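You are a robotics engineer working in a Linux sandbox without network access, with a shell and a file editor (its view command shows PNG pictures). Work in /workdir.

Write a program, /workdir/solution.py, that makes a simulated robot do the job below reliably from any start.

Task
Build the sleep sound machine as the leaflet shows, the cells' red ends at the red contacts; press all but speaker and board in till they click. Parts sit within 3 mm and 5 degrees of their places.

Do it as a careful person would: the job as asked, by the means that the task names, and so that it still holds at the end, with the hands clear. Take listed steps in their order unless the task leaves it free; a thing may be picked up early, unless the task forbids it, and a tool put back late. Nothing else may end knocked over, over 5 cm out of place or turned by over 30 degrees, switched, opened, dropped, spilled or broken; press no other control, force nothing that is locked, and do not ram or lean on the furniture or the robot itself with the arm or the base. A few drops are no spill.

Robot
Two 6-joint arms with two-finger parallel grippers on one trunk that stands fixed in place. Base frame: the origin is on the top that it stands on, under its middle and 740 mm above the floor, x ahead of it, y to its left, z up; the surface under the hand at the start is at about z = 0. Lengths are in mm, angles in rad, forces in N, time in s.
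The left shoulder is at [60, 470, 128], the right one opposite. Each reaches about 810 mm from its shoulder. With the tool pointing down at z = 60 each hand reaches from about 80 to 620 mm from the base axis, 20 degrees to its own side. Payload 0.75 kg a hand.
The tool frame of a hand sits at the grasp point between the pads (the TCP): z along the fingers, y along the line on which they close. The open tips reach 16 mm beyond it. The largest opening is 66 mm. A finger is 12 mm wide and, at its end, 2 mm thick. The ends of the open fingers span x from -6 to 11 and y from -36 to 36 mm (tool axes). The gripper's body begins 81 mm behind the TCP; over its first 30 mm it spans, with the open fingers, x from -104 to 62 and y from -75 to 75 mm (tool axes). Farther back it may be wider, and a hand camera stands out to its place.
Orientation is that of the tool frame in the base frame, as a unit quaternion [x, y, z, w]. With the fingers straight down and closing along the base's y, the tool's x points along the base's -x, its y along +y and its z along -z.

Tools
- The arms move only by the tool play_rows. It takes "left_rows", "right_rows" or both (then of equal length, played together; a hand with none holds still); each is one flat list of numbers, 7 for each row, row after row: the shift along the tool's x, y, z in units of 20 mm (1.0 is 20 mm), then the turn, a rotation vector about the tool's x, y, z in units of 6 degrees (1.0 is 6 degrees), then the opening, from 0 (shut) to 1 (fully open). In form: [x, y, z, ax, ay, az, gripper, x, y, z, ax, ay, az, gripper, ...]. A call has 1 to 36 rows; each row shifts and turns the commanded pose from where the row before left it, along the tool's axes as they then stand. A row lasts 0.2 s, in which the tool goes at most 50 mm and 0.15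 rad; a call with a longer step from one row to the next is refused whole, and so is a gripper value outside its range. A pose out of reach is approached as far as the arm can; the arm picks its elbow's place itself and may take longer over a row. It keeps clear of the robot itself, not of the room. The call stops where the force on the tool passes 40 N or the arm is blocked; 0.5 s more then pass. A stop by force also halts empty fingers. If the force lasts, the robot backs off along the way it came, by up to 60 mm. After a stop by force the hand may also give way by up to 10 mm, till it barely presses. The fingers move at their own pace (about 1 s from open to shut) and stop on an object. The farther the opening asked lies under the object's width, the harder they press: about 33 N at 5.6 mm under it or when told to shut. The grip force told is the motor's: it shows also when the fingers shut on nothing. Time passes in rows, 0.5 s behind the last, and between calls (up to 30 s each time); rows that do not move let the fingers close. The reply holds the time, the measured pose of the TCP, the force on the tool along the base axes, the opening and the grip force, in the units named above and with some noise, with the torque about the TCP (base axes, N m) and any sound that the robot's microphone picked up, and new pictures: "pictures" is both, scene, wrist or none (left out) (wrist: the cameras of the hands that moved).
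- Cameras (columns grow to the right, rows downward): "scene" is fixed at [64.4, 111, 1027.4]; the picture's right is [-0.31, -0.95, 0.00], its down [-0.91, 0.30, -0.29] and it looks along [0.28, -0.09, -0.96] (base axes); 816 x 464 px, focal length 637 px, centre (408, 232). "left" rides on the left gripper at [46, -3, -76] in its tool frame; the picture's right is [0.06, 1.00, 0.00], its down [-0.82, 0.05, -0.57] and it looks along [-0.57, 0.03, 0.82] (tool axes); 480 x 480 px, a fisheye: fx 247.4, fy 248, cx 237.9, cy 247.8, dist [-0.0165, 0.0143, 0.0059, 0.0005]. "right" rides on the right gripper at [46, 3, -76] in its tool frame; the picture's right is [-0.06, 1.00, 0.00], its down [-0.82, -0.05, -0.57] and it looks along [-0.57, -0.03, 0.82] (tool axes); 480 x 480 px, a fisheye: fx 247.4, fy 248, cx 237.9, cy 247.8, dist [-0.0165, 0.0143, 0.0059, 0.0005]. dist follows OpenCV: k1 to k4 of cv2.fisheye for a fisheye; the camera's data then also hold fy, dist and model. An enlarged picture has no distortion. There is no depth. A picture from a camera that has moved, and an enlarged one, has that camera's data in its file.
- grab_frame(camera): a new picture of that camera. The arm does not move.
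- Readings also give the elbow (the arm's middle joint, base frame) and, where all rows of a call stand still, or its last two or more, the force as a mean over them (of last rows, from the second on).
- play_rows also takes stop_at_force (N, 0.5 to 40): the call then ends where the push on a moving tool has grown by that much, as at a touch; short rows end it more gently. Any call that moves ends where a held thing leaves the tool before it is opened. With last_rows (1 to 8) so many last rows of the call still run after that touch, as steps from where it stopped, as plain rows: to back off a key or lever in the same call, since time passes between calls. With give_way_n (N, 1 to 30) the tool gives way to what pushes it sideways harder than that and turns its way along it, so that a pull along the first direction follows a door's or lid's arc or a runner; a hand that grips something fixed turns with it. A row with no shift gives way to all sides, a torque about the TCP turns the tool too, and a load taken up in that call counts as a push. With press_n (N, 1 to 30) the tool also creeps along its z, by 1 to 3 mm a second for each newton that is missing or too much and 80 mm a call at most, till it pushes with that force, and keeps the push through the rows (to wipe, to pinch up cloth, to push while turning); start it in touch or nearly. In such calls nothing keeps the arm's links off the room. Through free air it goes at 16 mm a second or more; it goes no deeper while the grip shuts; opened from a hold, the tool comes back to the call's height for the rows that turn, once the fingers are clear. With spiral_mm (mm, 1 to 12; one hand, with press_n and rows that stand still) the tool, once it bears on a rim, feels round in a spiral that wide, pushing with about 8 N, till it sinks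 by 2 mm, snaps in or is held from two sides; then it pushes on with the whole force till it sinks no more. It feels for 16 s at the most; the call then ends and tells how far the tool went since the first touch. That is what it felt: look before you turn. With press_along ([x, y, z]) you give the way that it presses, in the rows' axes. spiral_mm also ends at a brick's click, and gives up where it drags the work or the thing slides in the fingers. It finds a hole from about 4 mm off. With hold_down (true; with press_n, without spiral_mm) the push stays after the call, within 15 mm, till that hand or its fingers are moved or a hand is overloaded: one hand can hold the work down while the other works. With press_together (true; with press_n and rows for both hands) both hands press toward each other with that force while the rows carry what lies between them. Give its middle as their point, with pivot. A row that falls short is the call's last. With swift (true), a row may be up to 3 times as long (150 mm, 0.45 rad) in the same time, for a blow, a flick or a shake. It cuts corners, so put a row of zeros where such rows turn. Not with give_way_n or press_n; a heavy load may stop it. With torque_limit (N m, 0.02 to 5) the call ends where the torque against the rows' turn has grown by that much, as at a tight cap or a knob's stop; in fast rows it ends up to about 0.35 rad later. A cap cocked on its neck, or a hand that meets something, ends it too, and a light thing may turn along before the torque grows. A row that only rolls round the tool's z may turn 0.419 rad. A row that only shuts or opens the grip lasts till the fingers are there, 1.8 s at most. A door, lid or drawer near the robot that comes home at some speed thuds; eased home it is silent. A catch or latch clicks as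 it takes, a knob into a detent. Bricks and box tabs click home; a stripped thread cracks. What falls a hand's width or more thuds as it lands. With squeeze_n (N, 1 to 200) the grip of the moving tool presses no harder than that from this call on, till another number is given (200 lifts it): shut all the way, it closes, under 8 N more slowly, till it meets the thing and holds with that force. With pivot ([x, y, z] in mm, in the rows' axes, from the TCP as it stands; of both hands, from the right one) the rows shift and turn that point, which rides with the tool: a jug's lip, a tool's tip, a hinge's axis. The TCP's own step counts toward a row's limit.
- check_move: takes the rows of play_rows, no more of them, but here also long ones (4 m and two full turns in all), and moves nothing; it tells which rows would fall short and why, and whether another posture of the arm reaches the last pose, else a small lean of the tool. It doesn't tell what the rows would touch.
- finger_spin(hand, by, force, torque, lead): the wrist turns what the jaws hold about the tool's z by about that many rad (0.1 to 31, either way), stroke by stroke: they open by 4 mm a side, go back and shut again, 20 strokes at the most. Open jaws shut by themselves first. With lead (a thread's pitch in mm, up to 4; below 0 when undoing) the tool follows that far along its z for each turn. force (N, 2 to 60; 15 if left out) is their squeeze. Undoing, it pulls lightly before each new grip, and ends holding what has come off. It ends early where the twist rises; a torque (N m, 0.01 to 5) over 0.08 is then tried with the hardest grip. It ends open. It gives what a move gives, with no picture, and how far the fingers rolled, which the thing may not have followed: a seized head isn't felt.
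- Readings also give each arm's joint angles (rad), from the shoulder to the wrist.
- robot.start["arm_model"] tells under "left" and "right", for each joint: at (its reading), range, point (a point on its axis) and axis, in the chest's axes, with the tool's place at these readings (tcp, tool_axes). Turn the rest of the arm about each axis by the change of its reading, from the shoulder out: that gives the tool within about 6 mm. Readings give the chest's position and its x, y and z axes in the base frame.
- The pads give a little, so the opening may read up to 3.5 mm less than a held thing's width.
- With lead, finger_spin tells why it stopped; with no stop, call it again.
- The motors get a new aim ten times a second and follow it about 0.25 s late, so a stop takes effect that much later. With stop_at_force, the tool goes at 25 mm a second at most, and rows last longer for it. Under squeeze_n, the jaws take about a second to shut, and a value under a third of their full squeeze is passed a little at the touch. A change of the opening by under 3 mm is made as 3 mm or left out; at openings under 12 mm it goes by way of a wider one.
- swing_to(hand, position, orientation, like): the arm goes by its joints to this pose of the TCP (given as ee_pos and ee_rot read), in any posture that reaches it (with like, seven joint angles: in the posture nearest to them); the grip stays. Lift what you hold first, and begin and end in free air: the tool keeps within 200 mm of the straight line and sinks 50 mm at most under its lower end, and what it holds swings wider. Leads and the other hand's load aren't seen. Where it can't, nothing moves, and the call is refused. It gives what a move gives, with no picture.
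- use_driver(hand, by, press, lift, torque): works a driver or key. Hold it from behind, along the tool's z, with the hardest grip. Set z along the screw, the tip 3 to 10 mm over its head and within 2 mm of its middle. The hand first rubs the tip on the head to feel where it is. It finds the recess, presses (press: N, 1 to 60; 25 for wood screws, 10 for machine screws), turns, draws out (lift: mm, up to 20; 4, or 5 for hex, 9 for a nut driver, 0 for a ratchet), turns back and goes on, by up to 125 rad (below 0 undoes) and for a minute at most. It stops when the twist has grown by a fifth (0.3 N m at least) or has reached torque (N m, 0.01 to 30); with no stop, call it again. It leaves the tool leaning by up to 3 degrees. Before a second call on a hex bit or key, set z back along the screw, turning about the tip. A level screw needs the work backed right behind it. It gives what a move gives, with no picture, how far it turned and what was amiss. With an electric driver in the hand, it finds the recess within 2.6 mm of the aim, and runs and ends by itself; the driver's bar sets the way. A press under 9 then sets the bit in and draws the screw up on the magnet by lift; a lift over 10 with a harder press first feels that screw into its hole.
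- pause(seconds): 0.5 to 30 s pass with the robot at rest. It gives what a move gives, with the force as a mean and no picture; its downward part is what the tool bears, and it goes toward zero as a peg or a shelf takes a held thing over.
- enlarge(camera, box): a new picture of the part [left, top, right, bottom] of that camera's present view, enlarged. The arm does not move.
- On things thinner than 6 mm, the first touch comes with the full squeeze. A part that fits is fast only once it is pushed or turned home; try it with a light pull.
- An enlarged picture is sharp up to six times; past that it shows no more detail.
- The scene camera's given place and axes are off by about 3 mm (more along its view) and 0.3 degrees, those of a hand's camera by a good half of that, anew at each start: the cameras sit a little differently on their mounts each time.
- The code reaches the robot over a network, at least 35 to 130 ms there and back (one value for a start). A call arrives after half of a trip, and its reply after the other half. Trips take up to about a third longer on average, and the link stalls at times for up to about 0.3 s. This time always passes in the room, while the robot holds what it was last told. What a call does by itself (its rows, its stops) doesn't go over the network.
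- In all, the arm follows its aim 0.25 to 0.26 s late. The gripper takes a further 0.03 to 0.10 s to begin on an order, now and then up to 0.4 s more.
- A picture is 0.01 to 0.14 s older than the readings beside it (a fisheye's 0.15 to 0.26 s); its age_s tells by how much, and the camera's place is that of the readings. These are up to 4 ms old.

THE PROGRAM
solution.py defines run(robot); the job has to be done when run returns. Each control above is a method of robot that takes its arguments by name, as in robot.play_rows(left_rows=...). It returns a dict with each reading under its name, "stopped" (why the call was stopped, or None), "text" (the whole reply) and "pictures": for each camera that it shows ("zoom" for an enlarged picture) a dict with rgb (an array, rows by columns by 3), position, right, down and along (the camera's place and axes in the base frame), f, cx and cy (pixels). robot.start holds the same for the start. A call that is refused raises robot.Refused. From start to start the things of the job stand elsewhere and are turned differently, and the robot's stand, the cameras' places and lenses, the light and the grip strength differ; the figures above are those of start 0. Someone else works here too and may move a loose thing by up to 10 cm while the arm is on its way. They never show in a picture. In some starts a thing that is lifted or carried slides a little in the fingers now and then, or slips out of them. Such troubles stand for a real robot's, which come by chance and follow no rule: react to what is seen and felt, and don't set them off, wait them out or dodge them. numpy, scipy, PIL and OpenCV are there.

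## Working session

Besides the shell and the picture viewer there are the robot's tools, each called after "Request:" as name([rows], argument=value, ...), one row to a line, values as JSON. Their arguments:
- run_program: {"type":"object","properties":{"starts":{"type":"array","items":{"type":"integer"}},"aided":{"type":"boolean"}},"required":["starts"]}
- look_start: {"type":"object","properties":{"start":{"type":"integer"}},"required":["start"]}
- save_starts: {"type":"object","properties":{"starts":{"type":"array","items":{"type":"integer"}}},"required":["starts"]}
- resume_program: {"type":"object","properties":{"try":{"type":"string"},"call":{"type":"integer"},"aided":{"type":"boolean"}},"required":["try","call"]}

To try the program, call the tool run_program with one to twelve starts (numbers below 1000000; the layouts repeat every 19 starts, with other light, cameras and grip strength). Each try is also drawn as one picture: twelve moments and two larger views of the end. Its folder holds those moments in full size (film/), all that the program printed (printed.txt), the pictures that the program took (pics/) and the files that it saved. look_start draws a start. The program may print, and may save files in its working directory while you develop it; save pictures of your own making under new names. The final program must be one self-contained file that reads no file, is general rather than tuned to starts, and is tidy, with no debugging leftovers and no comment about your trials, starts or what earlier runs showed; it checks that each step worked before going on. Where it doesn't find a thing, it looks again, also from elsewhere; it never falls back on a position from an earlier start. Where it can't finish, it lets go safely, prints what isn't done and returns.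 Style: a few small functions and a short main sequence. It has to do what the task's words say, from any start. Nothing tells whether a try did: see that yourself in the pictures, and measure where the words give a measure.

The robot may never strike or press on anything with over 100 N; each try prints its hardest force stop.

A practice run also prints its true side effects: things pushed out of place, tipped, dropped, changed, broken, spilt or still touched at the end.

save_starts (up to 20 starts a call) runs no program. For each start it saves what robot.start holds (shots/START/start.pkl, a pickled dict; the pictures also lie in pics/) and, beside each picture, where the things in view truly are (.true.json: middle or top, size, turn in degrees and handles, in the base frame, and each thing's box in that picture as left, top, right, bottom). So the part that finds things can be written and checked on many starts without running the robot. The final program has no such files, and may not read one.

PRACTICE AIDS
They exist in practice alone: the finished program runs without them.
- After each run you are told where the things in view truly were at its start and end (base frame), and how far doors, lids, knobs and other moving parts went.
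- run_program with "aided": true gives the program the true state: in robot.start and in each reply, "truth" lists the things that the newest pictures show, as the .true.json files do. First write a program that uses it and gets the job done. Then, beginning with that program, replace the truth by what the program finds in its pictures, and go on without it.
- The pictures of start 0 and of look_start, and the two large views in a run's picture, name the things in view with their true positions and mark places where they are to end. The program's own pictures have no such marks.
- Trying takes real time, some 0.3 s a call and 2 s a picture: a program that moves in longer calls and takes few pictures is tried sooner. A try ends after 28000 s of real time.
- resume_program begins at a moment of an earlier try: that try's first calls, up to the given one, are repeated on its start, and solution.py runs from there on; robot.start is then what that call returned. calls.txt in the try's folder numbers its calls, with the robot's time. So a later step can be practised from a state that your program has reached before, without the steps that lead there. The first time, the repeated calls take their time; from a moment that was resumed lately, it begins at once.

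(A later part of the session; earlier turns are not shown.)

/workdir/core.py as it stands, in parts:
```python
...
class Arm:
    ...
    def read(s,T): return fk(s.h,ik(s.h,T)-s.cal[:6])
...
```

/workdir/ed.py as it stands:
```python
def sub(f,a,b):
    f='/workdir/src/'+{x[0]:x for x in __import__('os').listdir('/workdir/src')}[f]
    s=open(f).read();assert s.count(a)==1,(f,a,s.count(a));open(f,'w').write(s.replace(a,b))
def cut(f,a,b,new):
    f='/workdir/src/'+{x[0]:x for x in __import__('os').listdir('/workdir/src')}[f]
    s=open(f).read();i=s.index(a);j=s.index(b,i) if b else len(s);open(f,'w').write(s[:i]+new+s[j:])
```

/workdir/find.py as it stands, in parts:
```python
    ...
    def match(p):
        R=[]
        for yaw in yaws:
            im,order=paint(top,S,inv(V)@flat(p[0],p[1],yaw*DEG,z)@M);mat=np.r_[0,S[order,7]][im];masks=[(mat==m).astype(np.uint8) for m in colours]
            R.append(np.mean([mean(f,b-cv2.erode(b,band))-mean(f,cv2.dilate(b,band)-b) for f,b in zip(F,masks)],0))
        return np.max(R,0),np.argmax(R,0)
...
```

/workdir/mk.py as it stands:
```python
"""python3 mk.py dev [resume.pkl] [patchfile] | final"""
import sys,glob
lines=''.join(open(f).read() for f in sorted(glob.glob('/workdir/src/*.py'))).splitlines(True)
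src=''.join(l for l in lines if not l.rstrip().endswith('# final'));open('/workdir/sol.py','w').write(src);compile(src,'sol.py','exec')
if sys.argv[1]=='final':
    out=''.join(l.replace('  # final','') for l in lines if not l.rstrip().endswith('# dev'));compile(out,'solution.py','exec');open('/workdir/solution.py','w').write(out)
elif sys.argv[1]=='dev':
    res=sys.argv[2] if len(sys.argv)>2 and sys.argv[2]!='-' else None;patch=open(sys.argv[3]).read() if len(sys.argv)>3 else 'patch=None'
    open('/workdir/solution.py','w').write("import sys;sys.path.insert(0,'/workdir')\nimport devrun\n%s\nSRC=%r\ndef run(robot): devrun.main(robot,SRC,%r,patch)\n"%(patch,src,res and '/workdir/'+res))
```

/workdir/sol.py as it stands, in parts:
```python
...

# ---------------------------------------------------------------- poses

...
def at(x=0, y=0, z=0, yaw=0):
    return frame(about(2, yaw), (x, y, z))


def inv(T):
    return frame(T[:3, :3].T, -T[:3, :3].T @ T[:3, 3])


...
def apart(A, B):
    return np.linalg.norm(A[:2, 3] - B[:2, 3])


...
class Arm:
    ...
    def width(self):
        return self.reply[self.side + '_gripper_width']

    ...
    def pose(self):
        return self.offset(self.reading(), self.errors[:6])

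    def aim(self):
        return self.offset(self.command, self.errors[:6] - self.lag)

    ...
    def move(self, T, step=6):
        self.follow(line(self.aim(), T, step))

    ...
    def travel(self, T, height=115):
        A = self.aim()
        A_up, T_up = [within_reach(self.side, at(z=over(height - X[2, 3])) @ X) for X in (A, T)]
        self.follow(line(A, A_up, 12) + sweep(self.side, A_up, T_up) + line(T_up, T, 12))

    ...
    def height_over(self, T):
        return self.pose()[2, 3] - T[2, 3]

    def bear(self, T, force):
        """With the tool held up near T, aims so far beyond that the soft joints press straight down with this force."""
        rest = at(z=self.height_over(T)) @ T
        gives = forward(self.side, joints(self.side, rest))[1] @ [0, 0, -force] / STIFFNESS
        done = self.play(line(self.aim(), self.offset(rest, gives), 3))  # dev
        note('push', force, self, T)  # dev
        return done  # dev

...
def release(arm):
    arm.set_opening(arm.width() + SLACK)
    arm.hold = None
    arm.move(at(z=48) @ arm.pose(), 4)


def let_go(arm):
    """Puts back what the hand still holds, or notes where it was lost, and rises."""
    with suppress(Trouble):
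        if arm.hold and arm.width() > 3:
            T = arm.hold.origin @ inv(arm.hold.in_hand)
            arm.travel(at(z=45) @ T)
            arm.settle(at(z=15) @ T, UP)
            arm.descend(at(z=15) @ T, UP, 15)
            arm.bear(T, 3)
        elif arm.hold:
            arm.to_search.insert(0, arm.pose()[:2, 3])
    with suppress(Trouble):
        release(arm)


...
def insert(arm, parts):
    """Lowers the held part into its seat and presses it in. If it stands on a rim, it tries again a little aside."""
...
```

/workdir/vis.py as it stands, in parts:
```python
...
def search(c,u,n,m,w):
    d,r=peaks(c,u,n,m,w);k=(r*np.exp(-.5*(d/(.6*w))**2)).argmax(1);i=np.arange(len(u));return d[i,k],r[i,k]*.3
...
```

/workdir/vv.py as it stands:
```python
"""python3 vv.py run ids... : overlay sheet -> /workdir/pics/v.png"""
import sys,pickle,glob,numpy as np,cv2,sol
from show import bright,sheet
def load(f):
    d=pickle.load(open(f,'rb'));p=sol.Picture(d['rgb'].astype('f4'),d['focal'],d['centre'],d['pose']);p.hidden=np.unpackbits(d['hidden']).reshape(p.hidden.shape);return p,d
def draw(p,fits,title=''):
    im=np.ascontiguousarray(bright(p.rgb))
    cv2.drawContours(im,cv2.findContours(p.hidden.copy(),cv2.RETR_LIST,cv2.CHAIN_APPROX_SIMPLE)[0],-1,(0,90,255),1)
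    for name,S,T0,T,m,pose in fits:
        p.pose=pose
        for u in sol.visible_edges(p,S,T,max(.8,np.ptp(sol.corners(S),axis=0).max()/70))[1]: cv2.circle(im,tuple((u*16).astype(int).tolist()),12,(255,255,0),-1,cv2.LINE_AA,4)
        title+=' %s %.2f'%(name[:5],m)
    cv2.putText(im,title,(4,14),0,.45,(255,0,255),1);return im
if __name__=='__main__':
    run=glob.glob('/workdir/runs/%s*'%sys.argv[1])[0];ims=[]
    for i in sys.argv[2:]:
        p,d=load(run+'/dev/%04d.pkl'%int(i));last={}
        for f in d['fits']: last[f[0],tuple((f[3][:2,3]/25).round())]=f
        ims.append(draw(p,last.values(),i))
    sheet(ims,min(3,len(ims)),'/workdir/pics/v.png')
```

View /workdir/pics/v.png

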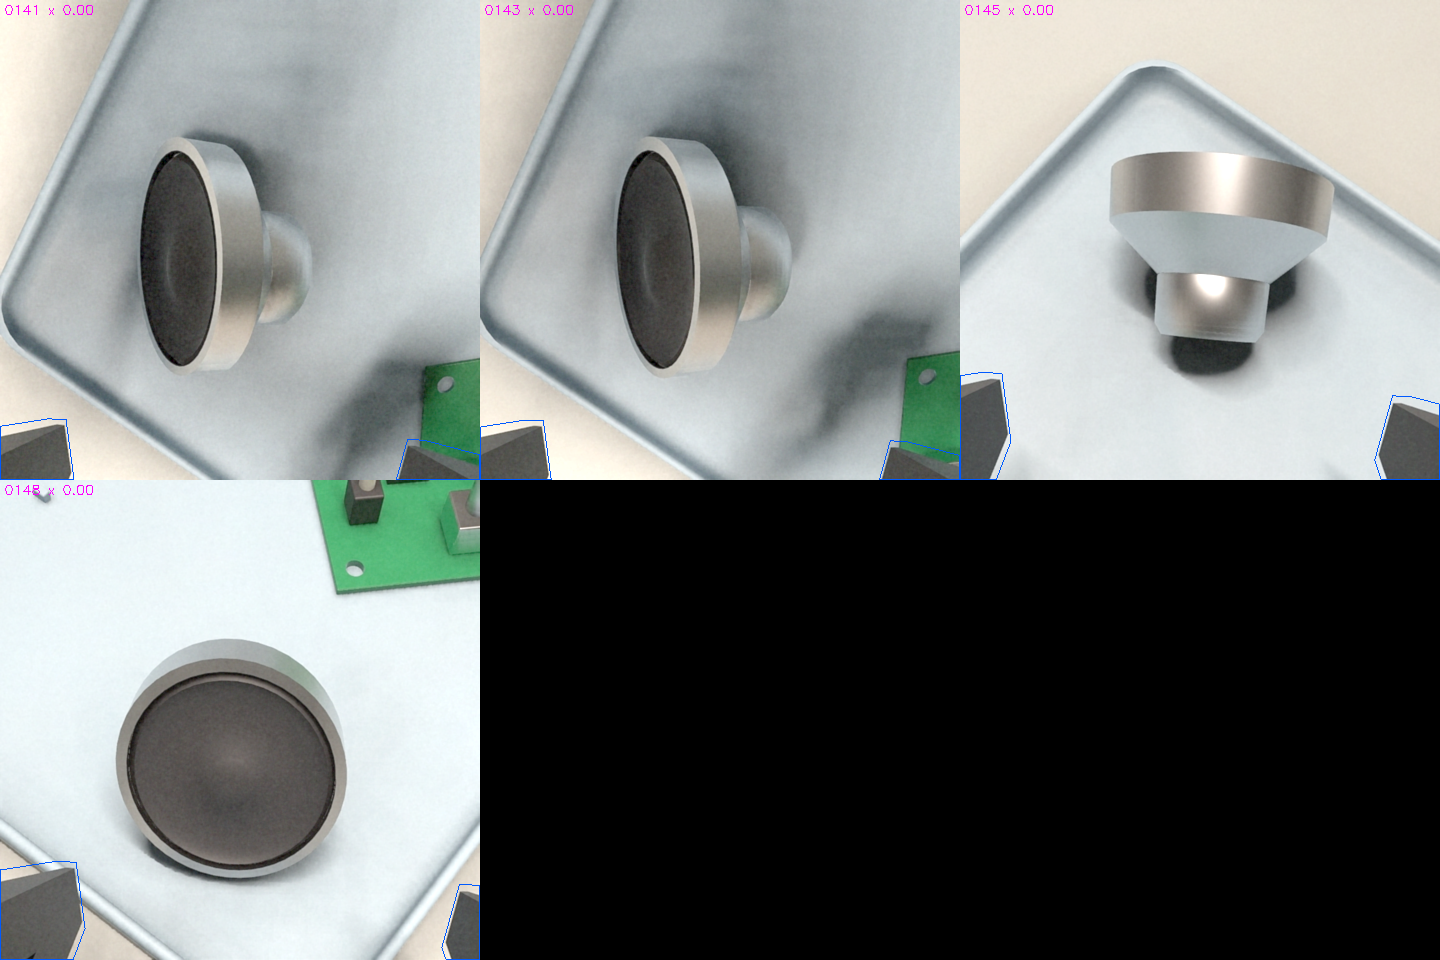

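```bash
cd /workdir; python3 - <<'E'
from ed import *
cut('e','def let_go(','# ------','''def set_down(arm, pose):
    """Lowers what the hand holds toward this pose, till it bears on something."""
    T = pose @ inv(arm.hold.in_hand)
    arm.travel(at(z=40) @ T, 115 if apart(arm.aim(), T) > 20 else 0)
    for height in range(30, -10, -4):
        arm.move(at(z=height) @ T, 2)
        if arm.height_over(T) > height + 5:
            break
    arm.bear(T, 2)


def let_go(arm):
    """Puts back what the hand still holds, or notes where it was lost, and rises."""
    with suppress(Trouble):
        if arm.hold and arm.width() > 3:
            set_down(arm, arm.hold.origin)
        elif arm.hold:
            arm.to_search.insert(0, arm.pose()[:2, 3])
    with suppress(Trouble):
        release(arm)


''')
E
python3 mk.py dev
```

```text
(no output)
```

Request:
run_program(starts=[10,11,12,13,15,16,17,18], aided=true)

```text
start 10: the program ran to its end; ended at 910 s after 369 calls; force stops 0; side effects: none; picture: runs/033_start10/film.png
truly, at the start (base frame, mm): sound machine chassis middle [351.0, 25.0, 17.0], turned 164.0 degrees; small speaker middle [282.0, 153.0, 19.0], turned -87.0 degrees; circuit board middle [389.0, 132.0, 22.0], turned 13.0 degrees; lithium cell middle [255.0, 256.0, 11.0], turned -87.0 degrees; lithium cell middle [300.0, 259.0, 11.0], turned 93.0 degrees; sound machine cover middle [378.0, -265.0, 25.0], turned -90.0 degrees; speaker grille middle [275.0, -210.0, 12.0], turned -90.0 degrees; sound cartridge middle [312.0, -325.0, 23.0], turned -90.0 degrees; power button middle [305.0, -270.0, 11.0], turned -90.0 degrees; control knob middle [255.0, -265.0, 12.0], turned -90.0 degrees; control knob middle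 [253.0, -344.0, 12.0], turned -66.0 degrees; cell tray middle [327.0, 207.0, 7.0], turned -87.0 degrees; leaflet middle [581.0, 81.0, 133.0], turned -92.0 degrees; cover tray middle [320.0, -265.0, 6.0], turned -90.0 degrees
truly, at the end (base frame, mm): sound machine chassis middle [350.0, 22.0, 17.0], turned 165.0 degrees; small speaker middle [398.0, 8.0, 25.0], turned 132.0 degrees; circuit board middle [323.0, 30.0, 41.0], turned 165.0 degrees; lithium cell middle [327.0, 42.0, 17.0], turned 165.0 degrees; lithium cell middle [320.0, 16.0, 17.0], turned 165.0 degrees; sound machine cover middle [350.0, 22.0, 27.0], turned 165.0 degrees; speaker grille middle [398.0, 8.0, 49.0], turned 74.0 degrees; sound cartridge middle [309.0, 18.0, 48.0], turned 165.0 degrees; power button middle [357.0, 20.0, 51.0], turned 73.0 degrees; control knob middle [299.0, 47.0, 52.0], turned 14.0 degrees; control knob middle [333.0, 37.0, 52.0], turned 173.0 degrees; cover tray middle [316.0, -267.0, 6.0], turned -91.0 degrees; cell tray middle [327.0, 207.0, 7.0], turned -87.0 degrees; leaflet middle [581.0, 81.0, 133.0], turned -92.0 degrees

start 11: the program ran to its end; ended at 1020 s after 455 calls; force stops 1, the hardest at 40 N; side effects: none; picture: runs/033_start11/film.png
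truly, at the start (base frame, mm): sound machine chassis middle [289.0, -12.0, 17.0], turned 22.0 degrees; small speaker middle [288.0, 216.0, 19.0], turned -88.0 degrees; circuit board middle [302.0, 393.0, 21.0], turned -178.0 degrees; lithium cell middle [261.0, 320.0, 11.0], turned -88.0 degrees; lithium cell middle [306.0, 322.0, 11.0], turned 92.0 degrees; sound machine cover middle [381.0, -235.0, 25.0], turned -100.0 degrees; speaker grille middle [290.0, -162.0, 12.0], turned -100.0 degrees; sound cartridge middle [306.0, -282.0, 23.0], turned -100.0 degrees; power button middle [309.0, -227.0, 11.0], turned -100.0 degrees; control knob middle [260.0, -213.0, 12.0], turned -100.0 degrees; control knob middle [214.0, -297.0, 12.0], turned 132.0 degrees; cover tray middle [324.0, -225.0, 6.0], turned -100.0 degrees; cell tray middle [333.0, 270.0, 7.0], turned -88.0 degrees; leaflet middle [576.0, -46.0, 133.0], turned -92.0 degrees
truly, at the end (base frame, mm): sound machine chassis middle [289.0, -12.0, 17.0], turned 22.0 degrees; small speaker middle [242.0, -31.0, 25.0], turned -112.0 degrees; circuit board middle [315.0, -1.0, 41.0], turned 23.0 degrees; lithium cell middle [319.0, -13.0, 17.0], turned 23.0 degrees; lithium cell middle [310.0, 11.0, 17.0], turned 23.0 degrees; sound machine cover middle [289.0, -12.0, 27.0], turned 22.0 degrees; speaker grille middle [242.0, -31.0, 49.0], turned -93.0 degrees; sound cartridge middle [318.0, 17.0, 48.0], turned 23.0 degrees; power button middle [282.0, -14.0, 51.0], turned -78.0 degrees; control knob middle [311.0, -13.0, 52.0], turned -108.0 degrees; control knob middle [330.0, 3.0, 55.0], turned -91.0 degrees; cell tray middle [333.0, 270.0, 7.0], turned -88.0 degrees; cover tray middle [321.0, -227.0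, 6.0], turned -101.0 degrees

start 12: the program ran to its end; ended at 944 s after 374 calls; force stops 0; side effects: none; picture: runs/033_start12/film.png
truly, at the start (base frame, mm): sound machine chassis middle [359.0, -14.0, 17.0], turned -8.0 degrees; small speaker middle [284.0, 202.0, 19.0], turned -84.0 degrees; circuit board middle [382.0, 270.0, 28.0], turned -57.0 degrees; lithium cell middle [251.0, 304.0, 11.0], turned -84.0 degrees; lithium cell middle [296.0, 309.0, 11.0], turned 96.0 degrees; sound machine cover middle [378.0, -265.0, 25.0], turned -90.0 degrees; speaker grille middle [275.0, -210.0, 12.0], turned -90.0 degrees; sound cartridge middle [312.0, -325.0, 23.0], turned -90.0 degrees; power button middle [305.0, -270.0, 11.0], turned -90.0 degrees; control knob middle [255.0, -265.0, 12.0], turned -90.0 degrees; control knob middle [180.0, -330.0, 8.0], turned -178.0 degrees; cover tray middle [320.0, -265.0, 6.0], turned -90.0 degrees; leaflet middle [577.0, -91.0, 133.0], turned -93.0 degrees; cell tray middle [327.0, 259.0, 7.0], turned -84.0 degrees
truly, at the end (base frame, mm): sound machine chassis middle [357.0, -13.0, 17.0], turned -8.0 degrees; small speaker middle [308.0, -5.0, 25.0], turned 106.0 degrees; circuit board middle [384.0, -17.0, 41.0], turned -8.0 degrees; lithium cell middle [383.0, -30.0, 17.0], turned -9.0 degrees; lithium cell middle [387.0, -4.0, 17.0], turned -8.0 degrees; sound machine cover middle [357.0, -13.0, 27.0], turned -9.0 degrees; speaker grille middle [308.0, -5.0, 49.0], turned -69.0 degrees; sound cartridge middle [395.0, -4.0, 48.0], turned -8.0 degrees; power button middle [350.0, -12.0, 51.0], turned 126.0 degrees; control knob middle [411.0, -31.0, 52.0], turned 80.0 degrees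; control knob middle [375.0, -26.0, 52.0], turned -37.0 degrees; cover tray middle [318.0, -268.0, 6.0], turned -91.0 degrees; cell tray middle [327.0, 259.0, 7.0], turned -84.0 degrees; leaflet middle [577.0, -91.0, 133.0], turned -93.0 degrees

start 13: the program ran to its end; ended at 913 s after 373 calls; force stops 0; side effects: none; picture: runs/033_start13/film.png
truly, at the start (base frame, mm): sound machine chassis middle [273.0, 74.0, 17.0], turned 26.0 degrees; small speaker middle [243.0, 244.0, 19.0], turned -85.0 degrees; circuit board middle [315.0, 336.0, 28.0], turned -100.0 degrees; lithium cell middle [212.0, 347.0, 11.0], turned -85.0 degrees; lithium cell middle [257.0, 351.0, 11.0], turned 95.0 degrees; sound machine cover middle [338.0, -207.0, 25.0], turned -91.0 degrees; speaker grille middle [236.0, -149.0, 12.0], turned -91.0 degrees; sound cartridge middle [271.0, -265.0, 23.0], turned -91.0 degrees; power button middle [265.0, -210.0, 11.0], turned -91.0 degrees; control knob middle [215.0, -204.0, 12.0], turned -91.0 degrees; control knob middle [78.0, -311.0, 8.0], turned -13.0 degrees; cell tray middle [286.0, 300.0, 7.0], turned -85.0 degrees; leaflet middle [525.0, -7.0, 133.0], turned -88.0 degrees; cover tray middle [280.0, -205.0, 6.0], turned -91.0 degrees
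truly, at the end (base frame, mm): sound machine chassis middle [271.0, 79.0, 17.0], turned 29.0 degrees; small speaker middle [227.0, 54.0, 25.0], turned -96.0 degrees; circuit board middle [295.0, 92.0, 41.0], turned 29.0 degrees; lithium cell middle [302.0, 81.0, 17.0], turned 30.0 degrees; lithium cell middle [289.0, 104.0, 17.0], turned 29.0 degrees; sound machine cover middle [271.0, 79.0, 27.0], turned 29.0 degrees; speaker grille middle [227.0, 54.0, 49.0], turned -76.0 degrees; sound cartridge middle [296.0, 110.0, 48.0], turned 29.0 degrees; power button middle [264.0, 75.0, 51.0], turned 88.0 degrees; control knob middle [293.0, 80.0, 52.0], turned 73.0 degrees; control knob middle [324.0, 97.0, 52.0], turned 119.0 degrees; cell tray middle [286.0, 300.0, 7.0], turned -85.0 degrees; cover tray middle [278.0, -209.0, 6.0], turned -92.0 degrees

start 15: the program ran to its end; ended at 900 s after 379 calls; force stops 0; side effects: none; picture: runs/033_start15/film.png
truly, at the start (base frame, mm): sound machine chassis middle [245.0, 51.0, 17.0], turned 3.0 degrees; small speaker middle [222.0, 250.0, 19.0], turned -84.0 degrees; circuit board middle [344.0, 248.0, 22.0], turned -70.0 degrees; lithium cell middle [189.0, 352.0, 11.0], turned -84.0 degrees; lithium cell middle [234.0, 356.0, 11.0], turned 96.0 degrees; sound machine cover middle [337.0, -196.0, 25.0], turned -89.0 degrees; speaker grille middle [234.0, -142.0, 12.0], turned -89.0 degrees; sound cartridge middle [272.0, -256.0, 23.0], turned -89.0 degrees; power button middle [264.0, -201.0, 11.0], turned -89.0 degrees; control knob middle [214.0, -197.0, 12.0], turned -89.0 degrees; control knob middle [84.0, -256.0, 8.0], turned -31.0 degrees; leaflet middle [547.0, 94.0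, 133.0], turned -88.0 degrees; cover tray middle [279.0, -196.0, 6.0], turned -89.0 degrees; cell tray middle [264.0, 306.0, 7.0], turned -84.0 degrees
truly, at the end (base frame, mm): sound machine chassis middle [243.0, 51.0, 17.0], turned 4.0 degrees; small speaker middle [194.0, 48.0, 25.0], turned -97.0 degrees; circuit board middle [271.0, 53.0, 41.0], turned 4.0 degrees; lithium cell middle [272.0, 40.0, 17.0], turned 4.0 degrees; lithium cell middle [270.0, 66.0, 17.0], turned 4.0 degrees; sound machine cover middle [243.0, 51.0, 27.0], turned 4.0 degrees; speaker grille middle [194.0, 48.0, 49.0], turned -176.0 degrees; sound cartridge middle [280.0, 68.0, 48.0], turned -176.0 degrees; power button middle [236.0, 51.0, 51.0], turned 78.0 degrees; control knob middle [264.0, 42.0, 52.0], turned -117.0 degrees; control knob middle [300.0, 45.0, 52.0], turned 168.0 degrees; cell tray middle [264.0, 306.0, 7.0], turned -84.0 degrees; cover tray middle [276.0, -198.0, 6.0], turned -90.0 degrees; leaflet middle [547.0, 94.0, 133.0], turned -88.0 degrees

start 16: the program ran to its end; ended at 1147 s after 408 calls; force stops 0; side effects: none; picture: runs/033_start16/film.png
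truly, at the start (base frame, mm): sound machine chassis middle [329.0, -18.0, 17.0], turned -25.0 degrees; small speaker middle [287.0, 175.0, 19.0], turned -88.0 degrees; circuit board middle [359.0, 188.0, 23.0], turned 103.0 degrees; lithium cell middle [261.0, 279.0, 11.0], turned -88.0 degrees; lithium cell middle [306.0, 280.0, 11.0], turned 92.0 degrees; sound machine cover middle [386.0, -241.0, 25.0], turned -88.0 degrees; speaker grille middle [281.0, -189.0, 12.0], turned -88.0 degrees; sound cartridge middle [322.0, -303.0, 23.0], turned -88.0 degrees; power button middle [313.0, -248.0, 11.0], turned -88.0 degrees; control knob middle [263.0, -245.0, 12.0], turned -88.0 degrees; control knob middle [61.0, -309.0, 8.0], turned -109.0 degrees; cover tray middle [328.0, -243.0, 6.0], turned -88.0 degrees; leaflet middle [586.0, -87.0, 133.0], turned -95.0 degrees; cell tray middle [333.0, 228.0, 7.0], turned -88.0 degrees
truly, at the end (base frame, mm): sound machine chassis middle [285.0, -34.0, 17.0], turned 120.0 degrees; small speaker middle [308.0, -75.0, 29.0], turned 34.0 degrees; circuit board middle [270.0, -11.0, 41.0], turned 120.0 degrees; lithium cell middle [282.0, -4.0, 17.0], turned 121.0 degrees; lithium cell middle [259.0, -17.0, 17.0], turned 121.0 degrees; sound machine cover middle [377.0, -243.0, 25.0], turned -90.0 degrees; speaker grille middle [281.0, -189.0, 12.0], turned -88.0 degrees; sound cartridge middle [322.0, -303.0, 23.0], turned -88.0 degrees; power button middle [313.0, -248.0, 11.0], turned -88.0 degrees; control knob middle [263.0, -245.0, 12.0], turned -88.0 degrees; control knob middle [61.0, -309.0, 8.0], turned -109.0 degrees; cover tray middle [328.0, -243.0, 6.0], turned -88.0 degrees; cell tray middle [332.0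, 229.0, 7.0], turned -88.0 degrees; leaflet middle [586.0, -87.0, 133.0], turned -95.0 degrees

start 17: the program ran to its end; ended at 872 s after 364 calls; force stops 0; side effects: none; picture: runs/033_start17/film.png
truly, at the start (base frame, mm): sound machine chassis middle [276.0, 13.0, 17.0], turned -160.0 degrees; small speaker middle [224.0, 254.0, 19.0], turned -97.0 degrees; circuit board middle [288.0, 175.0, 23.0], turned 74.0 degrees; lithium cell middle [216.0, 361.0, 11.0], turned -97.0 degrees; lithium cell middle [261.0, 355.0, 11.0], turned 83.0 degrees; sound machine cover middle [328.0, -215.0, 25.0], turned -90.0 degrees; speaker grille middle [225.0, -160.0, 12.0], turned -90.0 degrees; sound cartridge middle [262.0, -275.0, 23.0], turned -90.0 degrees; power button middle [255.0, -220.0, 11.0], turned -90.0 degrees; control knob middle [205.0, -215.0, 12.0], turned -90.0 degrees; control knob middle [179.0, -254.0, 12.0], turned -56.0 degrees; cover tray middle [270.0, -215.0, 6.0], turned -90.0 degrees; cell tray middle [279.0, 299.0, 7.0], turned -97.0 degrees; leaflet middle [528.0, -74.0, 133.0], turned -93.0 degrees
truly, at the end (base frame, mm): sound machine chassis middle [273.0, 14.0, 17.0], turned -161.0 degrees; small speaker middle [321.0, 31.0, 25.0], turned -139.0 degrees; circuit board middle [247.0, 6.0, 41.0], turned -161.0 degrees; lithium cell middle [251.0, -7.0, 17.0], turned -161.0 degrees; lithium cell middle [243.0, 18.0, 17.0], turned -161.0 degrees; sound machine cover middle [273.0, 14.0, 27.0], turned -161.0 degrees; speaker grille middle [321.0, 31.0, 49.0], turned 124.0 degrees; sound cartridge middle [242.0, -12.0, 48.0], turned 19.0 degrees; power button middle [280.0, 17.0, 51.0], turned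 -11.0 degrees; control knob middle [251.0, 18.0, 52.0], turned -102.0 degrees; control knob middle [217.0, 6.0, 52.0], turned -25.0 degrees; cell tray middle [278.0, 299.0, 7.0], turned -97.0 degrees; cover tray middle [268.0, -217.0, 6.0], turned -91.0 degrees; leaflet middle [528.0, -74.0, 133.0], turned -93.0 degrees

start 18: the program ran to its end; ended at 871 s after 370 calls; force stops 0; side effects: none; picture: runs/033_start18/film.png
truly, at the start (base frame, mm): sound machine chassis middle [299.0, 7.0, 17.0], turned -44.0 degrees; small speaker middle [228.0, 220.0, 19.0], turned -86.0 degrees; circuit board middle [362.0, 176.0, 25.0], turned 160.0 degrees; lithium cell middle [198.0, 323.0, 11.0], turned -86.0 degrees; lithium cell middle [243.0, 327.0, 11.0], turned 94.0 degrees; sound machine cover middle [333.0, -198.0, 25.0], turned -89.0 degrees; speaker grille middle [229.0, -144.0, 12.0], turned -89.0 degrees; sound cartridge middle [268.0, -259.0, 23.0], turned -89.0 degrees; power button middle [260.0, -204.0, 11.0], turned -89.0 degrees; control knob middle [210.0, -199.0, 12.0], turned -89.0 degrees; control knob middle [107.0, -328.0, 8.0], turned 82.0 degrees; cover tray middle [275.0, -199.0, 6.0], turned -89.0 degrees; leaflet middle [542.0, 3.0, 133.0], turned -92.0 degrees; cell tray middle [272.0, 275.0, 7.0], turned -86.0 degrees
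truly, at the end (base frame, mm): sound machine chassis middle [298.0, 8.0, 17.0], turned -44.0 degrees; small speaker middle [262.0, 42.0, 25.0], turned -82.0 degrees; circuit board middle [318.0, -12.0, 41.0], turned -44.0 degrees; lithium cell middle [327.0, -2.0, 17.0], turned -44.0 degrees; lithium cell middle [309.0, -21.0, 17.0], turned -44.0 degrees; sound machine cover middle [298.0, 8.0, 27.0], turned -44.0 degrees; speaker grille middle [262.0, 42.0, 49.0], turned 76.0 degrees; sound cartridge middle [335.0, -8.0, 48.0], turned -44.0 degrees; power button middle [292.0, 13.0, 51.0], turned -179.0 degrees; control knob middle [305.0, -13.0, 52.0], turned -89.0 degrees; control knob middle [331.0, -38.0, 52.0], turned -68.0 degrees; cell tray middle [272.0, 275.0, 7.0], turned -86.0 degrees; cover tray middle [272.0, -202.0, 6.0], turned -90.0 degrees
```

```bash
cd /workdir; cat > s2.py <<'E'
"""only the unusual events of runs"""
import sys,glob,re
for d in sorted(sum([glob.glob('/workdir/runs/%s*'%a) for a in sys.argv[1:]],[])):
    L=open(d+'/log.txt').read();print('##',d.split('/')[-1],L.strip().split('\n')[-1],'BUILT' if 'is built' in L else 'FAILED')
    for sec in ('c call 0\n'+L).split('===== '):
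        ls=sec.split('\n');head=ls[0].split();o=[];tries=[];F=0
        for i,l in enumerate(ls):
            m=re.match(r'  push (\d+) \[(.*?)\] F \[(.*?)\]',l)
            if m:
                v=[float(x) for x in m[2].split()];snap='snap' in ls[i-1] or 'click' in ls[i-1]
                if m[1]=='0': tries.append('(%.1f,%.1f|%.1f)'%tuple(v[:3]))
                if snap and (len(v)!=6 or int(m[1])>32): o.append('SNAP%s@%s'%('h' if len(v)==6 else 'f',m[1]))
            elif l.startswith('SEATED'):
                v=[float(x) for x in re.search(r'\[(.*?)\]',l)[1].split()];t=(v[3]**2+v[4]**2)**.5
                if head[0] not in '016' and (max(map(abs,v[:3]))>1.6 or t>2.5) or float(l.split()[-1])<.4: o.append('S[%.1f %.1f %.1f t%.0f m%s]'%(*v[:3],t,l.split()[-1]))
            elif l.startswith('  held'):
                v=[float(x) for x in re.search(r'\[(.*?)\]',l)[1].split()]
                if max(map(abs,v[:3]))>2.5 or max(map(abs,v[3:]))>6 or float(l.split()[-1])<.25: o.append('held[%.1f %.1f %.1f %.0f %.0f %.0f]'%tuple(v)+l.split()[-1])
            elif re.match(r'   \[\d+\]',l) and not l.endswith(('heard: snap','heard: click')): o.append(l.strip().replace('stopped in ','').split('; the comm')[0][:95])
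            elif re.match(r'[a-zA-Z]',l) and not l.startswith(('TRUTH','END','cal ','The sleep')) and i:
                x='!!'+l[:48]
                if not o or o[-1]!=x: o.append(x)
        if len(tries)>1: o=tries+o
        if o: print(' ',head[0],'c'+head[2],*o)
E
python3 s2.py 033 | cut -c1-600
```

```text
## 033_start10 END t 910 calls 369 BUILT
  7 c280 S[-1.1 -0.5 -1.9 t1 m0.72]
## 033_start11 END t 1020 calls 455 FAILED
  0 c38 S[0.6 0.4 -1.6 t2 m0.25] S[-0.5 0.4 0.8 t1 m0.24]
  9 c337 held[-0.2 -0.1 3.7 -0 -1 -1]0.23 held[-0.3 -1.0 0.3 0 -1 -0]0.18 held[0.1 0.4 -0.0 -0 -0 -0]0.24 [364] row 2 (right hand): the force on the tool passed its limit at 40 N (the readings are from S[-2.0 -0.5 -0.3 t2 m0.12] !!knob: it is not home !!knob: no knob is to be seen !!Stopped: the knob could not be fitted. Not fitte
## 033_start12 END t 944 calls 374 BUILT
## 033_start13 END t 913 calls 373 BUILT
## 033_start15 END t 900 calls 379 BUILT
  3 c160 !!board: the board is no longer under the hand
## 033_start16 END t 1147 calls 408 FAILED
  4 c186 !!cover: the chassis does not show clearly !!cover: the fingers are 50.4 mm apart on the chas [272] heard: thud !!cover: the chassis is no longer under the hand !!cover: the chassis does not show clearly held[0.1 0.0 -0.0 -0 -11 1]0.93 [393] right hand out of reach, approached as far as the arm can: row 11 (row 11: joint 5 at its !!cover: the right arm was stopped: out of reach !!Stopped: the cover could not be fitted. Not fitt
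## 033_start17 END t 872 calls 364 BUILT
## 033_start18 END t 871 calls 370 BUILT
  8 c306 S[-0.2 0.6 -1.8 t1 m0.39]
```

```bash
cd /workdir; sed -n '/===== 9/,$p' runs/033_start11/log.txt | cut -c1-150 | head -62 | grep -v "settle\|match"; python3 vv.py 033_start11 $(grep -o "fit 3[45][0-9] knob\|fit 3[67][0-9] knob" runs/033_start11/log.txt | awk '{print $2}' | uniq | tail -6)
```

```text
===== 9 call 337 t 807
  plan knob 5.2 axis [-0.14  0.   -0.99] w 22
  plan knob 5.6 axis [-0.28  0.   -0.96] w 22
  fit 341 knob 0.31 [-0.03 -0.21  0.63  0.   -0.04  0.  ]
   grasp [0.58 1.06 2.01]
   width 20.7
  fit 347 knob 0.19 [-0.96 -0.27 -2.89  0.02 -0.08  0.13]
  fit 347 knob 0.17 [-0.99 -0.27 -0.5   0.45 -0.42  0.56]
  fit 347 knob 0.23 [ 0.28  0.24 -0.78  0.58 -0.48  0.65]
  slid 0.17 0.23 [-0.22 -0.14  3.74 -0.36 -0.56 -0.91]
  held [-0.22 -0.14  3.74 -0.36 -0.56 -0.91] 0.23
  fit 349 knob 0.15 [ 0.38 -0.48  4.76 -0.47 -0.49 -0.25]
  fit 349 knob 0.18 [ 0.34 -0.97 -0.33 -0.01 -0.59  0.13]
  fit 349 knob 0.18 [ 0.27 -0.2   0.14  0.27  0.12  0.1 ]
  held [-0.26 -0.96  0.26  0.04 -0.59 -0.12] 0.18
  fit 350 chassis 1.00 [ 0.04  0.79 -0.39  0.22 -0.77 -0.08]
  fit 350 chassis 1.00 [ 0.   -0.01 -0.4   0.21 -0.77 -0.  ]
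  fit 350 chassis 0.99 [-0.    0.   -0.39  0.22 -0.76  0.  ]
  fit 354 knob 0.23 [ 1.08 -0.19  0.02 -0.23 -1.26 -0.22]
  fit 354 knob 0.24 [-0.06  0.49  0.05  0.2  -0.14 -0.  ]
  fit 354 knob 0.25 [ 0.07 -0.02  0.02 -0.01 -0.2   0.  ]
  held [ 0.12  0.43 -0.03 -0.19 -0.13 -0.05] 0.24
  push 0 [ 1.74  0.11  4.89 -0.18 -0.26 -0.06] F [ 0.5  4.8 11.3] 20.7
  push 4 [ 1.62  0.08  4.99 -0.23 -0.24  0.27] F [-3.  -7.   5.5] 20.7
  push 8 [ 1.59 -0.01  4.89 -0.24 -0.24  0.39] F [ 3.8  9.  14.6] 20.7
  push 12 [ 0.06  0.29  3.7  -0.33 -0.18  0.25] F [ 3.6  7.8 15.1] 20.5
  push 16 [-0.79  0.8   2.7  -0.38 -0.01  0.36] F [-1.4 -2.8 15.5] 20.5
  push 20 [-2.89  1.72  0.01 -0.35  0.1   0.46] F [ 3.2 10.1 20.1] 20.5
  push 24 [-2.91  1.67 -0.08 -0.23  0.04  0.35] F [ 2.4  6.3 25.2] 20.5
  push 28 [-2.86  1.75 -0.17 -0.02 -0.07  0.27] F [ 3.4 11.4 30. ] 20.5
  push 32 [-2.9   1.65 -0.17 -0.02 -0.07  0.27] F [ 1.3  4.3 29.8] 20.5
   [364] stopped in row 2 (right hand): the force on the tool passed its limit at 40 N (the readings are from after the stop); the commanded pose is n
  push 36 [-3.39  1.11  0.33 -0.15 -0.14  0.01] F [-3.5 -9.5 -1.7] 20.5
  push 1 [-2.29  1.05 -0.38 -0.15 -0.01  0.48] F [ -5.1 -10.2   2.6] 20.5
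  fit 370 chassis 0.58 [-0.21 -1.18 -0.02 -0.5  -0.09  0.11]
  fit 370 chassis 0.59 [ 0.   -0.01 -0.02 -0.5  -0.1  -0.  ]
  fit 370 chassis 0.59 [-0.    0.   -0.02 -0.5  -0.09 -0.  ]
  fit 370 knob 0.12 [-1.96 -0.46 -0.31 -0.54  1.45  0.  ]
SEATED knob [-1.96 -0.46 -0.31 -0.54  1.45  0.  ] 0.12
TRUTH [('chassis', [289.0, -12.0, 17.0], 22.0, 0, [0.0, 34.0]), ('ol knob', [311.0, -13.0, 52.0], -108.0, 0, [44.0, 60.0]), ('ol knob', [330.0, 3.0, 5
knob: it is not home
  survey [ 210.77 -294.22] []
  survey (290, -230) []
  survey (130, -290) []
  survey (410, -290) []
  survey (300, -80) []
  survey (300, -400) []
  survey (-20, -260) []
  survey (170, -150) []
```

View /workdir/pics/v.png

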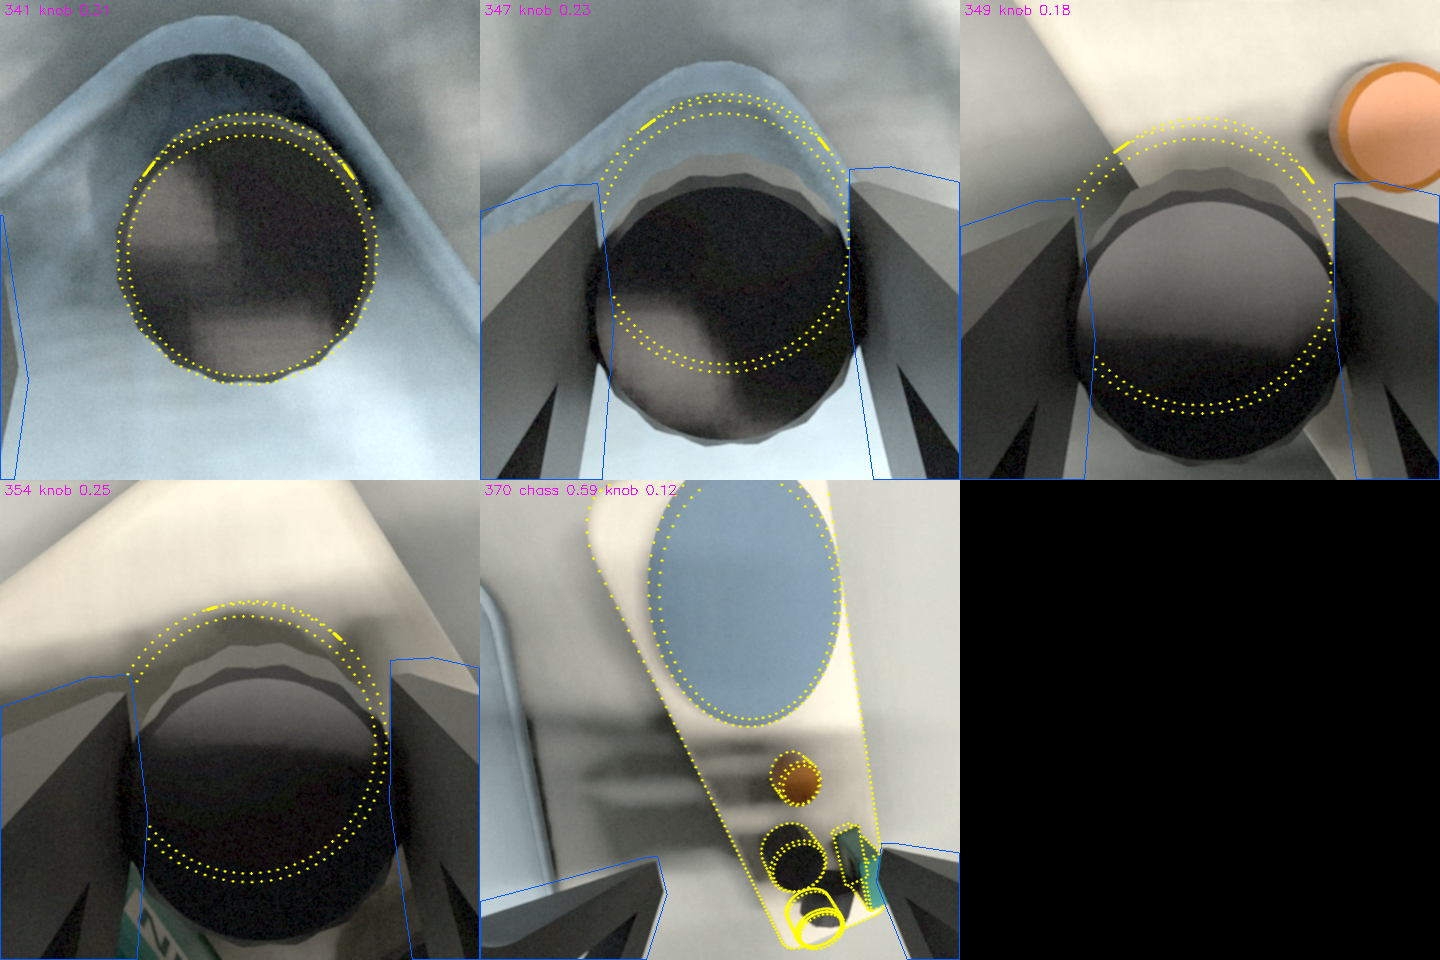

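```bash
cd /workdir; sed -n '/===== 4/,$p' runs/033_start16/log.txt | cut -c1-130 | grep -v "settle" | awk '!/  fit/ || ($2!=p){print} {p=$2}' | grep -v "match.* 0\.[0-3][0-9]+" | head -90
```

```text
===== 4 call 186 t 489
  match 189 chassis 0.63+0.22 [404.1  -1.    0.6] -116
  match 189 chassis 0.53+0.27 [249.  -28.1  -0.2] -149
  match 189 chassis 0.41+0.12 [300.4  55.2  -0.2] -89
  match 191 chassis 0.48+0.14 [393.6   3.5  -0.3] -104
  match 191 chassis 0.50+0.33 [276.5 -49.7  -0.4] -109
  match 191 chassis 0.45+0.12 [397.6 -99.1  -0.6] 106
  match 193 chassis 0.53+0.25 [320.6  38.3   0.3] 55
  match 195 chassis 0.83+0.57 [260.4  36.3  -0.2] 130
  match 195 chassis 0.65+0.32 [426.6 -67.5  -0.1] 154
  match 197 cover 0.58+1.15 [ 389.9 -247.3    2.2] -89
  match 197 grille 0.79+0.79 [ 285.4 -194.     2.9] 0
  match 197 cartridge 0.54+0.89 [ 324.5 -308.8    4.8] 90
  match 197 button 0.68+0.98 [ 316.7 -253.6    3.7] 0
  match 197 knob 0.81+1.05 [ 266.5 -249.9    4.5] -0
  match 197 knob 0.81+0.71 [388.1 -74.9  -0.2] -0
  match 197 knob 0.47+0.30 [ 412.1 -197.4    0. ] -0
  survey (290, -230) [('cover', 390, -247), ('grille', 285, -194), ('cartridge', 325, -309), ('button', 317, -254), ('knob', 267, 
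  plan cover 4.0 axis [-0.  0. -1.] w 58
  match 199 cover 0.75+0.99 [ 389.4 -247.5    2.8] -89
  plan cover 3.4 axis [-0.  0. -1.] w 58
  fit 201 cover 0.88 [ 0.04  0.12  0.25 -0.03 -0.05 -0.  ]
   grasp [-0.39  0.11  0.84]
   width 56.9
  fit 207 cover 0.80 [-0.4  -0.01  0.21 -0.1  -0.01 -0.08]
  held [-0.41 -0.03 -0.21 -0.08  0.01  0.08] 0.80
  fit 209 cover 0.83 [ 0.27  0.04 -0.17  0.06  0.5   0.03]
  held [ 0.49 -0.02  0.17  0.06 -0.49 -0.03] 0.83
  fit 210 chassis 0.09 [ 1.05  5.74 -0.25 -0.02 -0.06  0.49]
  match 212 chassis 0.83+0.11 [400.9 194.1  -0.1] 47
  match 212 chassis 0.65+0.10 [216.1 161.3   0.1] 82
  match 212 chassis 0.65+0.15 [423.5 -80.8   0. ] 135
  fit 214 cover 0.74 [-0.4  -0.16 -0.07 -0.38 -0.19 -0.02]
  held [-0.49 -0.01  0.06 -0.35  0.19  0.02] 0.74
  fit 215 chassis 0.03 [-3.86 -0.29 -0.02  0.   -0.01  0.49]
  match 219 chassis 0.67+0.15 [453.  168.9   0. ] 84
  match 219 chassis 0.59+0.15 [455.   71.8  -0. ] -47
  match 219 chassis 0.59+0.09 [281.2 166.8  -0.1] 92
  match 221 chassis 0.58+0.07 [171.9  34.2   0.2] 8
  match 223 chassis 0.44+0.14 [452.4 -69.4   0.3] -94
  match 225 chassis 0.57+0.17 [368.9 141.9   0.1] -111
  match 225 chassis 0.45+0.08 [ 315.2 -117.2    0.1] -105
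  match 227 chassis 1.09+0.07 [  98.6 -117.9   -0.2] -113
  match 227 chassis 0.75+0.16 [347.1 170.8   0. ] 25
  match 227 chassis 0.80+0.11 [161.2 172.2   0. ] 117
  fit 229 cover 0.70 [ 0.07  0.1   0.16  0.27  0.03 -0.02]
  held [ 0.08  0.02 -0.16  0.25 -0.03  0.02] 0.70
  fit 230 chassis 0.03 [-2.89  5.33 -0.13  0.02  0.   -0.26]
  match 232 chassis 0.80+0.09 [ -11.9 -274.3    0.2] -136
  match 232 chassis 0.48+0.07 [ 10.9 -92.8   0.1] -122
  match 232 chassis 0.45+0.16 [118.6  18.2  -0.1] 74
  match 234 chassis 0.76+0.20 [449. 168.   0.] 59
  match 234 chassis 0.52+0.12 [281.5 178.3   0.1] 93
  match 234 chassis 0.45+0.18 [455.7  74.7  -0.1] -34
cover: the chassis does not show clearly
  push 2 [-386.77 -162.48   -2.69    0.5     0.25 -148.15] F [-3.4 -1.8  6.7] 56.9
  match 250 cover 0.64+1.20 [ 386.9 -248.     3.2] -90
  match 250 grille 0.75+0.89 [ 285.7 -194.3    3.8] -0
  match 250 cartridge 0.87+0.95 [ 325.  -308.5    4.7] 91
  match 250 button 0.70+0.96 [ 316.8 -253.8    3.7] 0
  match 250 knob 1.04+1.08 [ 266.5 -249.6    3.3] -0
  match 250 knob 0.68+0.40 [ 389.3 -176.8    0. ] 0
  match 250 knob 0.49+0.26 [ 408.4 -279.5   -0.1] 0
  survey [ 389.88 -247.33] [('knob', 388, -75), ('cover', 387, -248), ('grille', 286, -194), ('cartridge', 325, -309), ('button', 
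  plan cover 1233.2 axis [ 0.53  0.   -0.85] w 58
  match 252 cover 0.63+0.88 [ 387.2 -247.7    3.4] -89
  plan cover 1232.9 axis [ 0.53  0.   -0.85] w 58
  plan cover 1031.2 axis [ 0.53  0.   -0.85] w 58
  plan cover 829.5 axis [ 0.53  0.   -0.85] w 58
  plan cover 628.0 axis [ 0.53  0.   -0.85] w 58
  plan cover 426.5 axis [ 0.53  0.   -0.85] w 58
  plan cover 225.2 axis [ 0.53  0.   -0.85] w 58
  plan cover 89.7 axis [ 0.53  0.   -0.85] w 58
  plan cover 34.3 axis [ 0.53  0.   -0.85] w 58
  match 255 chassis 0.65+0.88 [334.6 -14.1  -1. ] -25
  match 255 chassis 0.53+0.36 [256.2  43.4  -0.3] 132
  plan chassis 2.5 axis [-0.  0. -1.] w 58
  fit 257 chassis 0.60 [ 0.72 -0.07 -0.08 -0.05 -0.11 -0.18]
   grasp [ 0.02 -0.36  2.65]
   width 50.4
cover: the fingers are 50.4 mm apart on the chassis
  match 266 cover 0.65+1.22 [ 386.5 -247.8    2.8] -90
  match 266 grille 0.75+0.88 [ 285.2 -194.1    3.6] -0
  match 266 cartridge 0.84+0.82 [ 324.6 -308.7    4.2] 91
  match 266 button 0.68+0.95 [ 316.4 -253.8    3.8] -0
  match 266 knob 1.03+1.06 [ 266.2 -249.6    3.4] -0
  match 266 knob 0.67+0.36 [ 389.5 -176.8    0. ] 0
  match 266 knob 0.46+0.26 [ 408.1 -278.7   -0.1] 0
  survey [ 386.89 -247.98] [('knob', 388, -75), ('cover', 386, -248), ('grille', 285, -194), ('cartridge', 325, -309), ('button', 
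  plan cover 1233.0 axis [ 0.53  0.   -0.85] w 58
```

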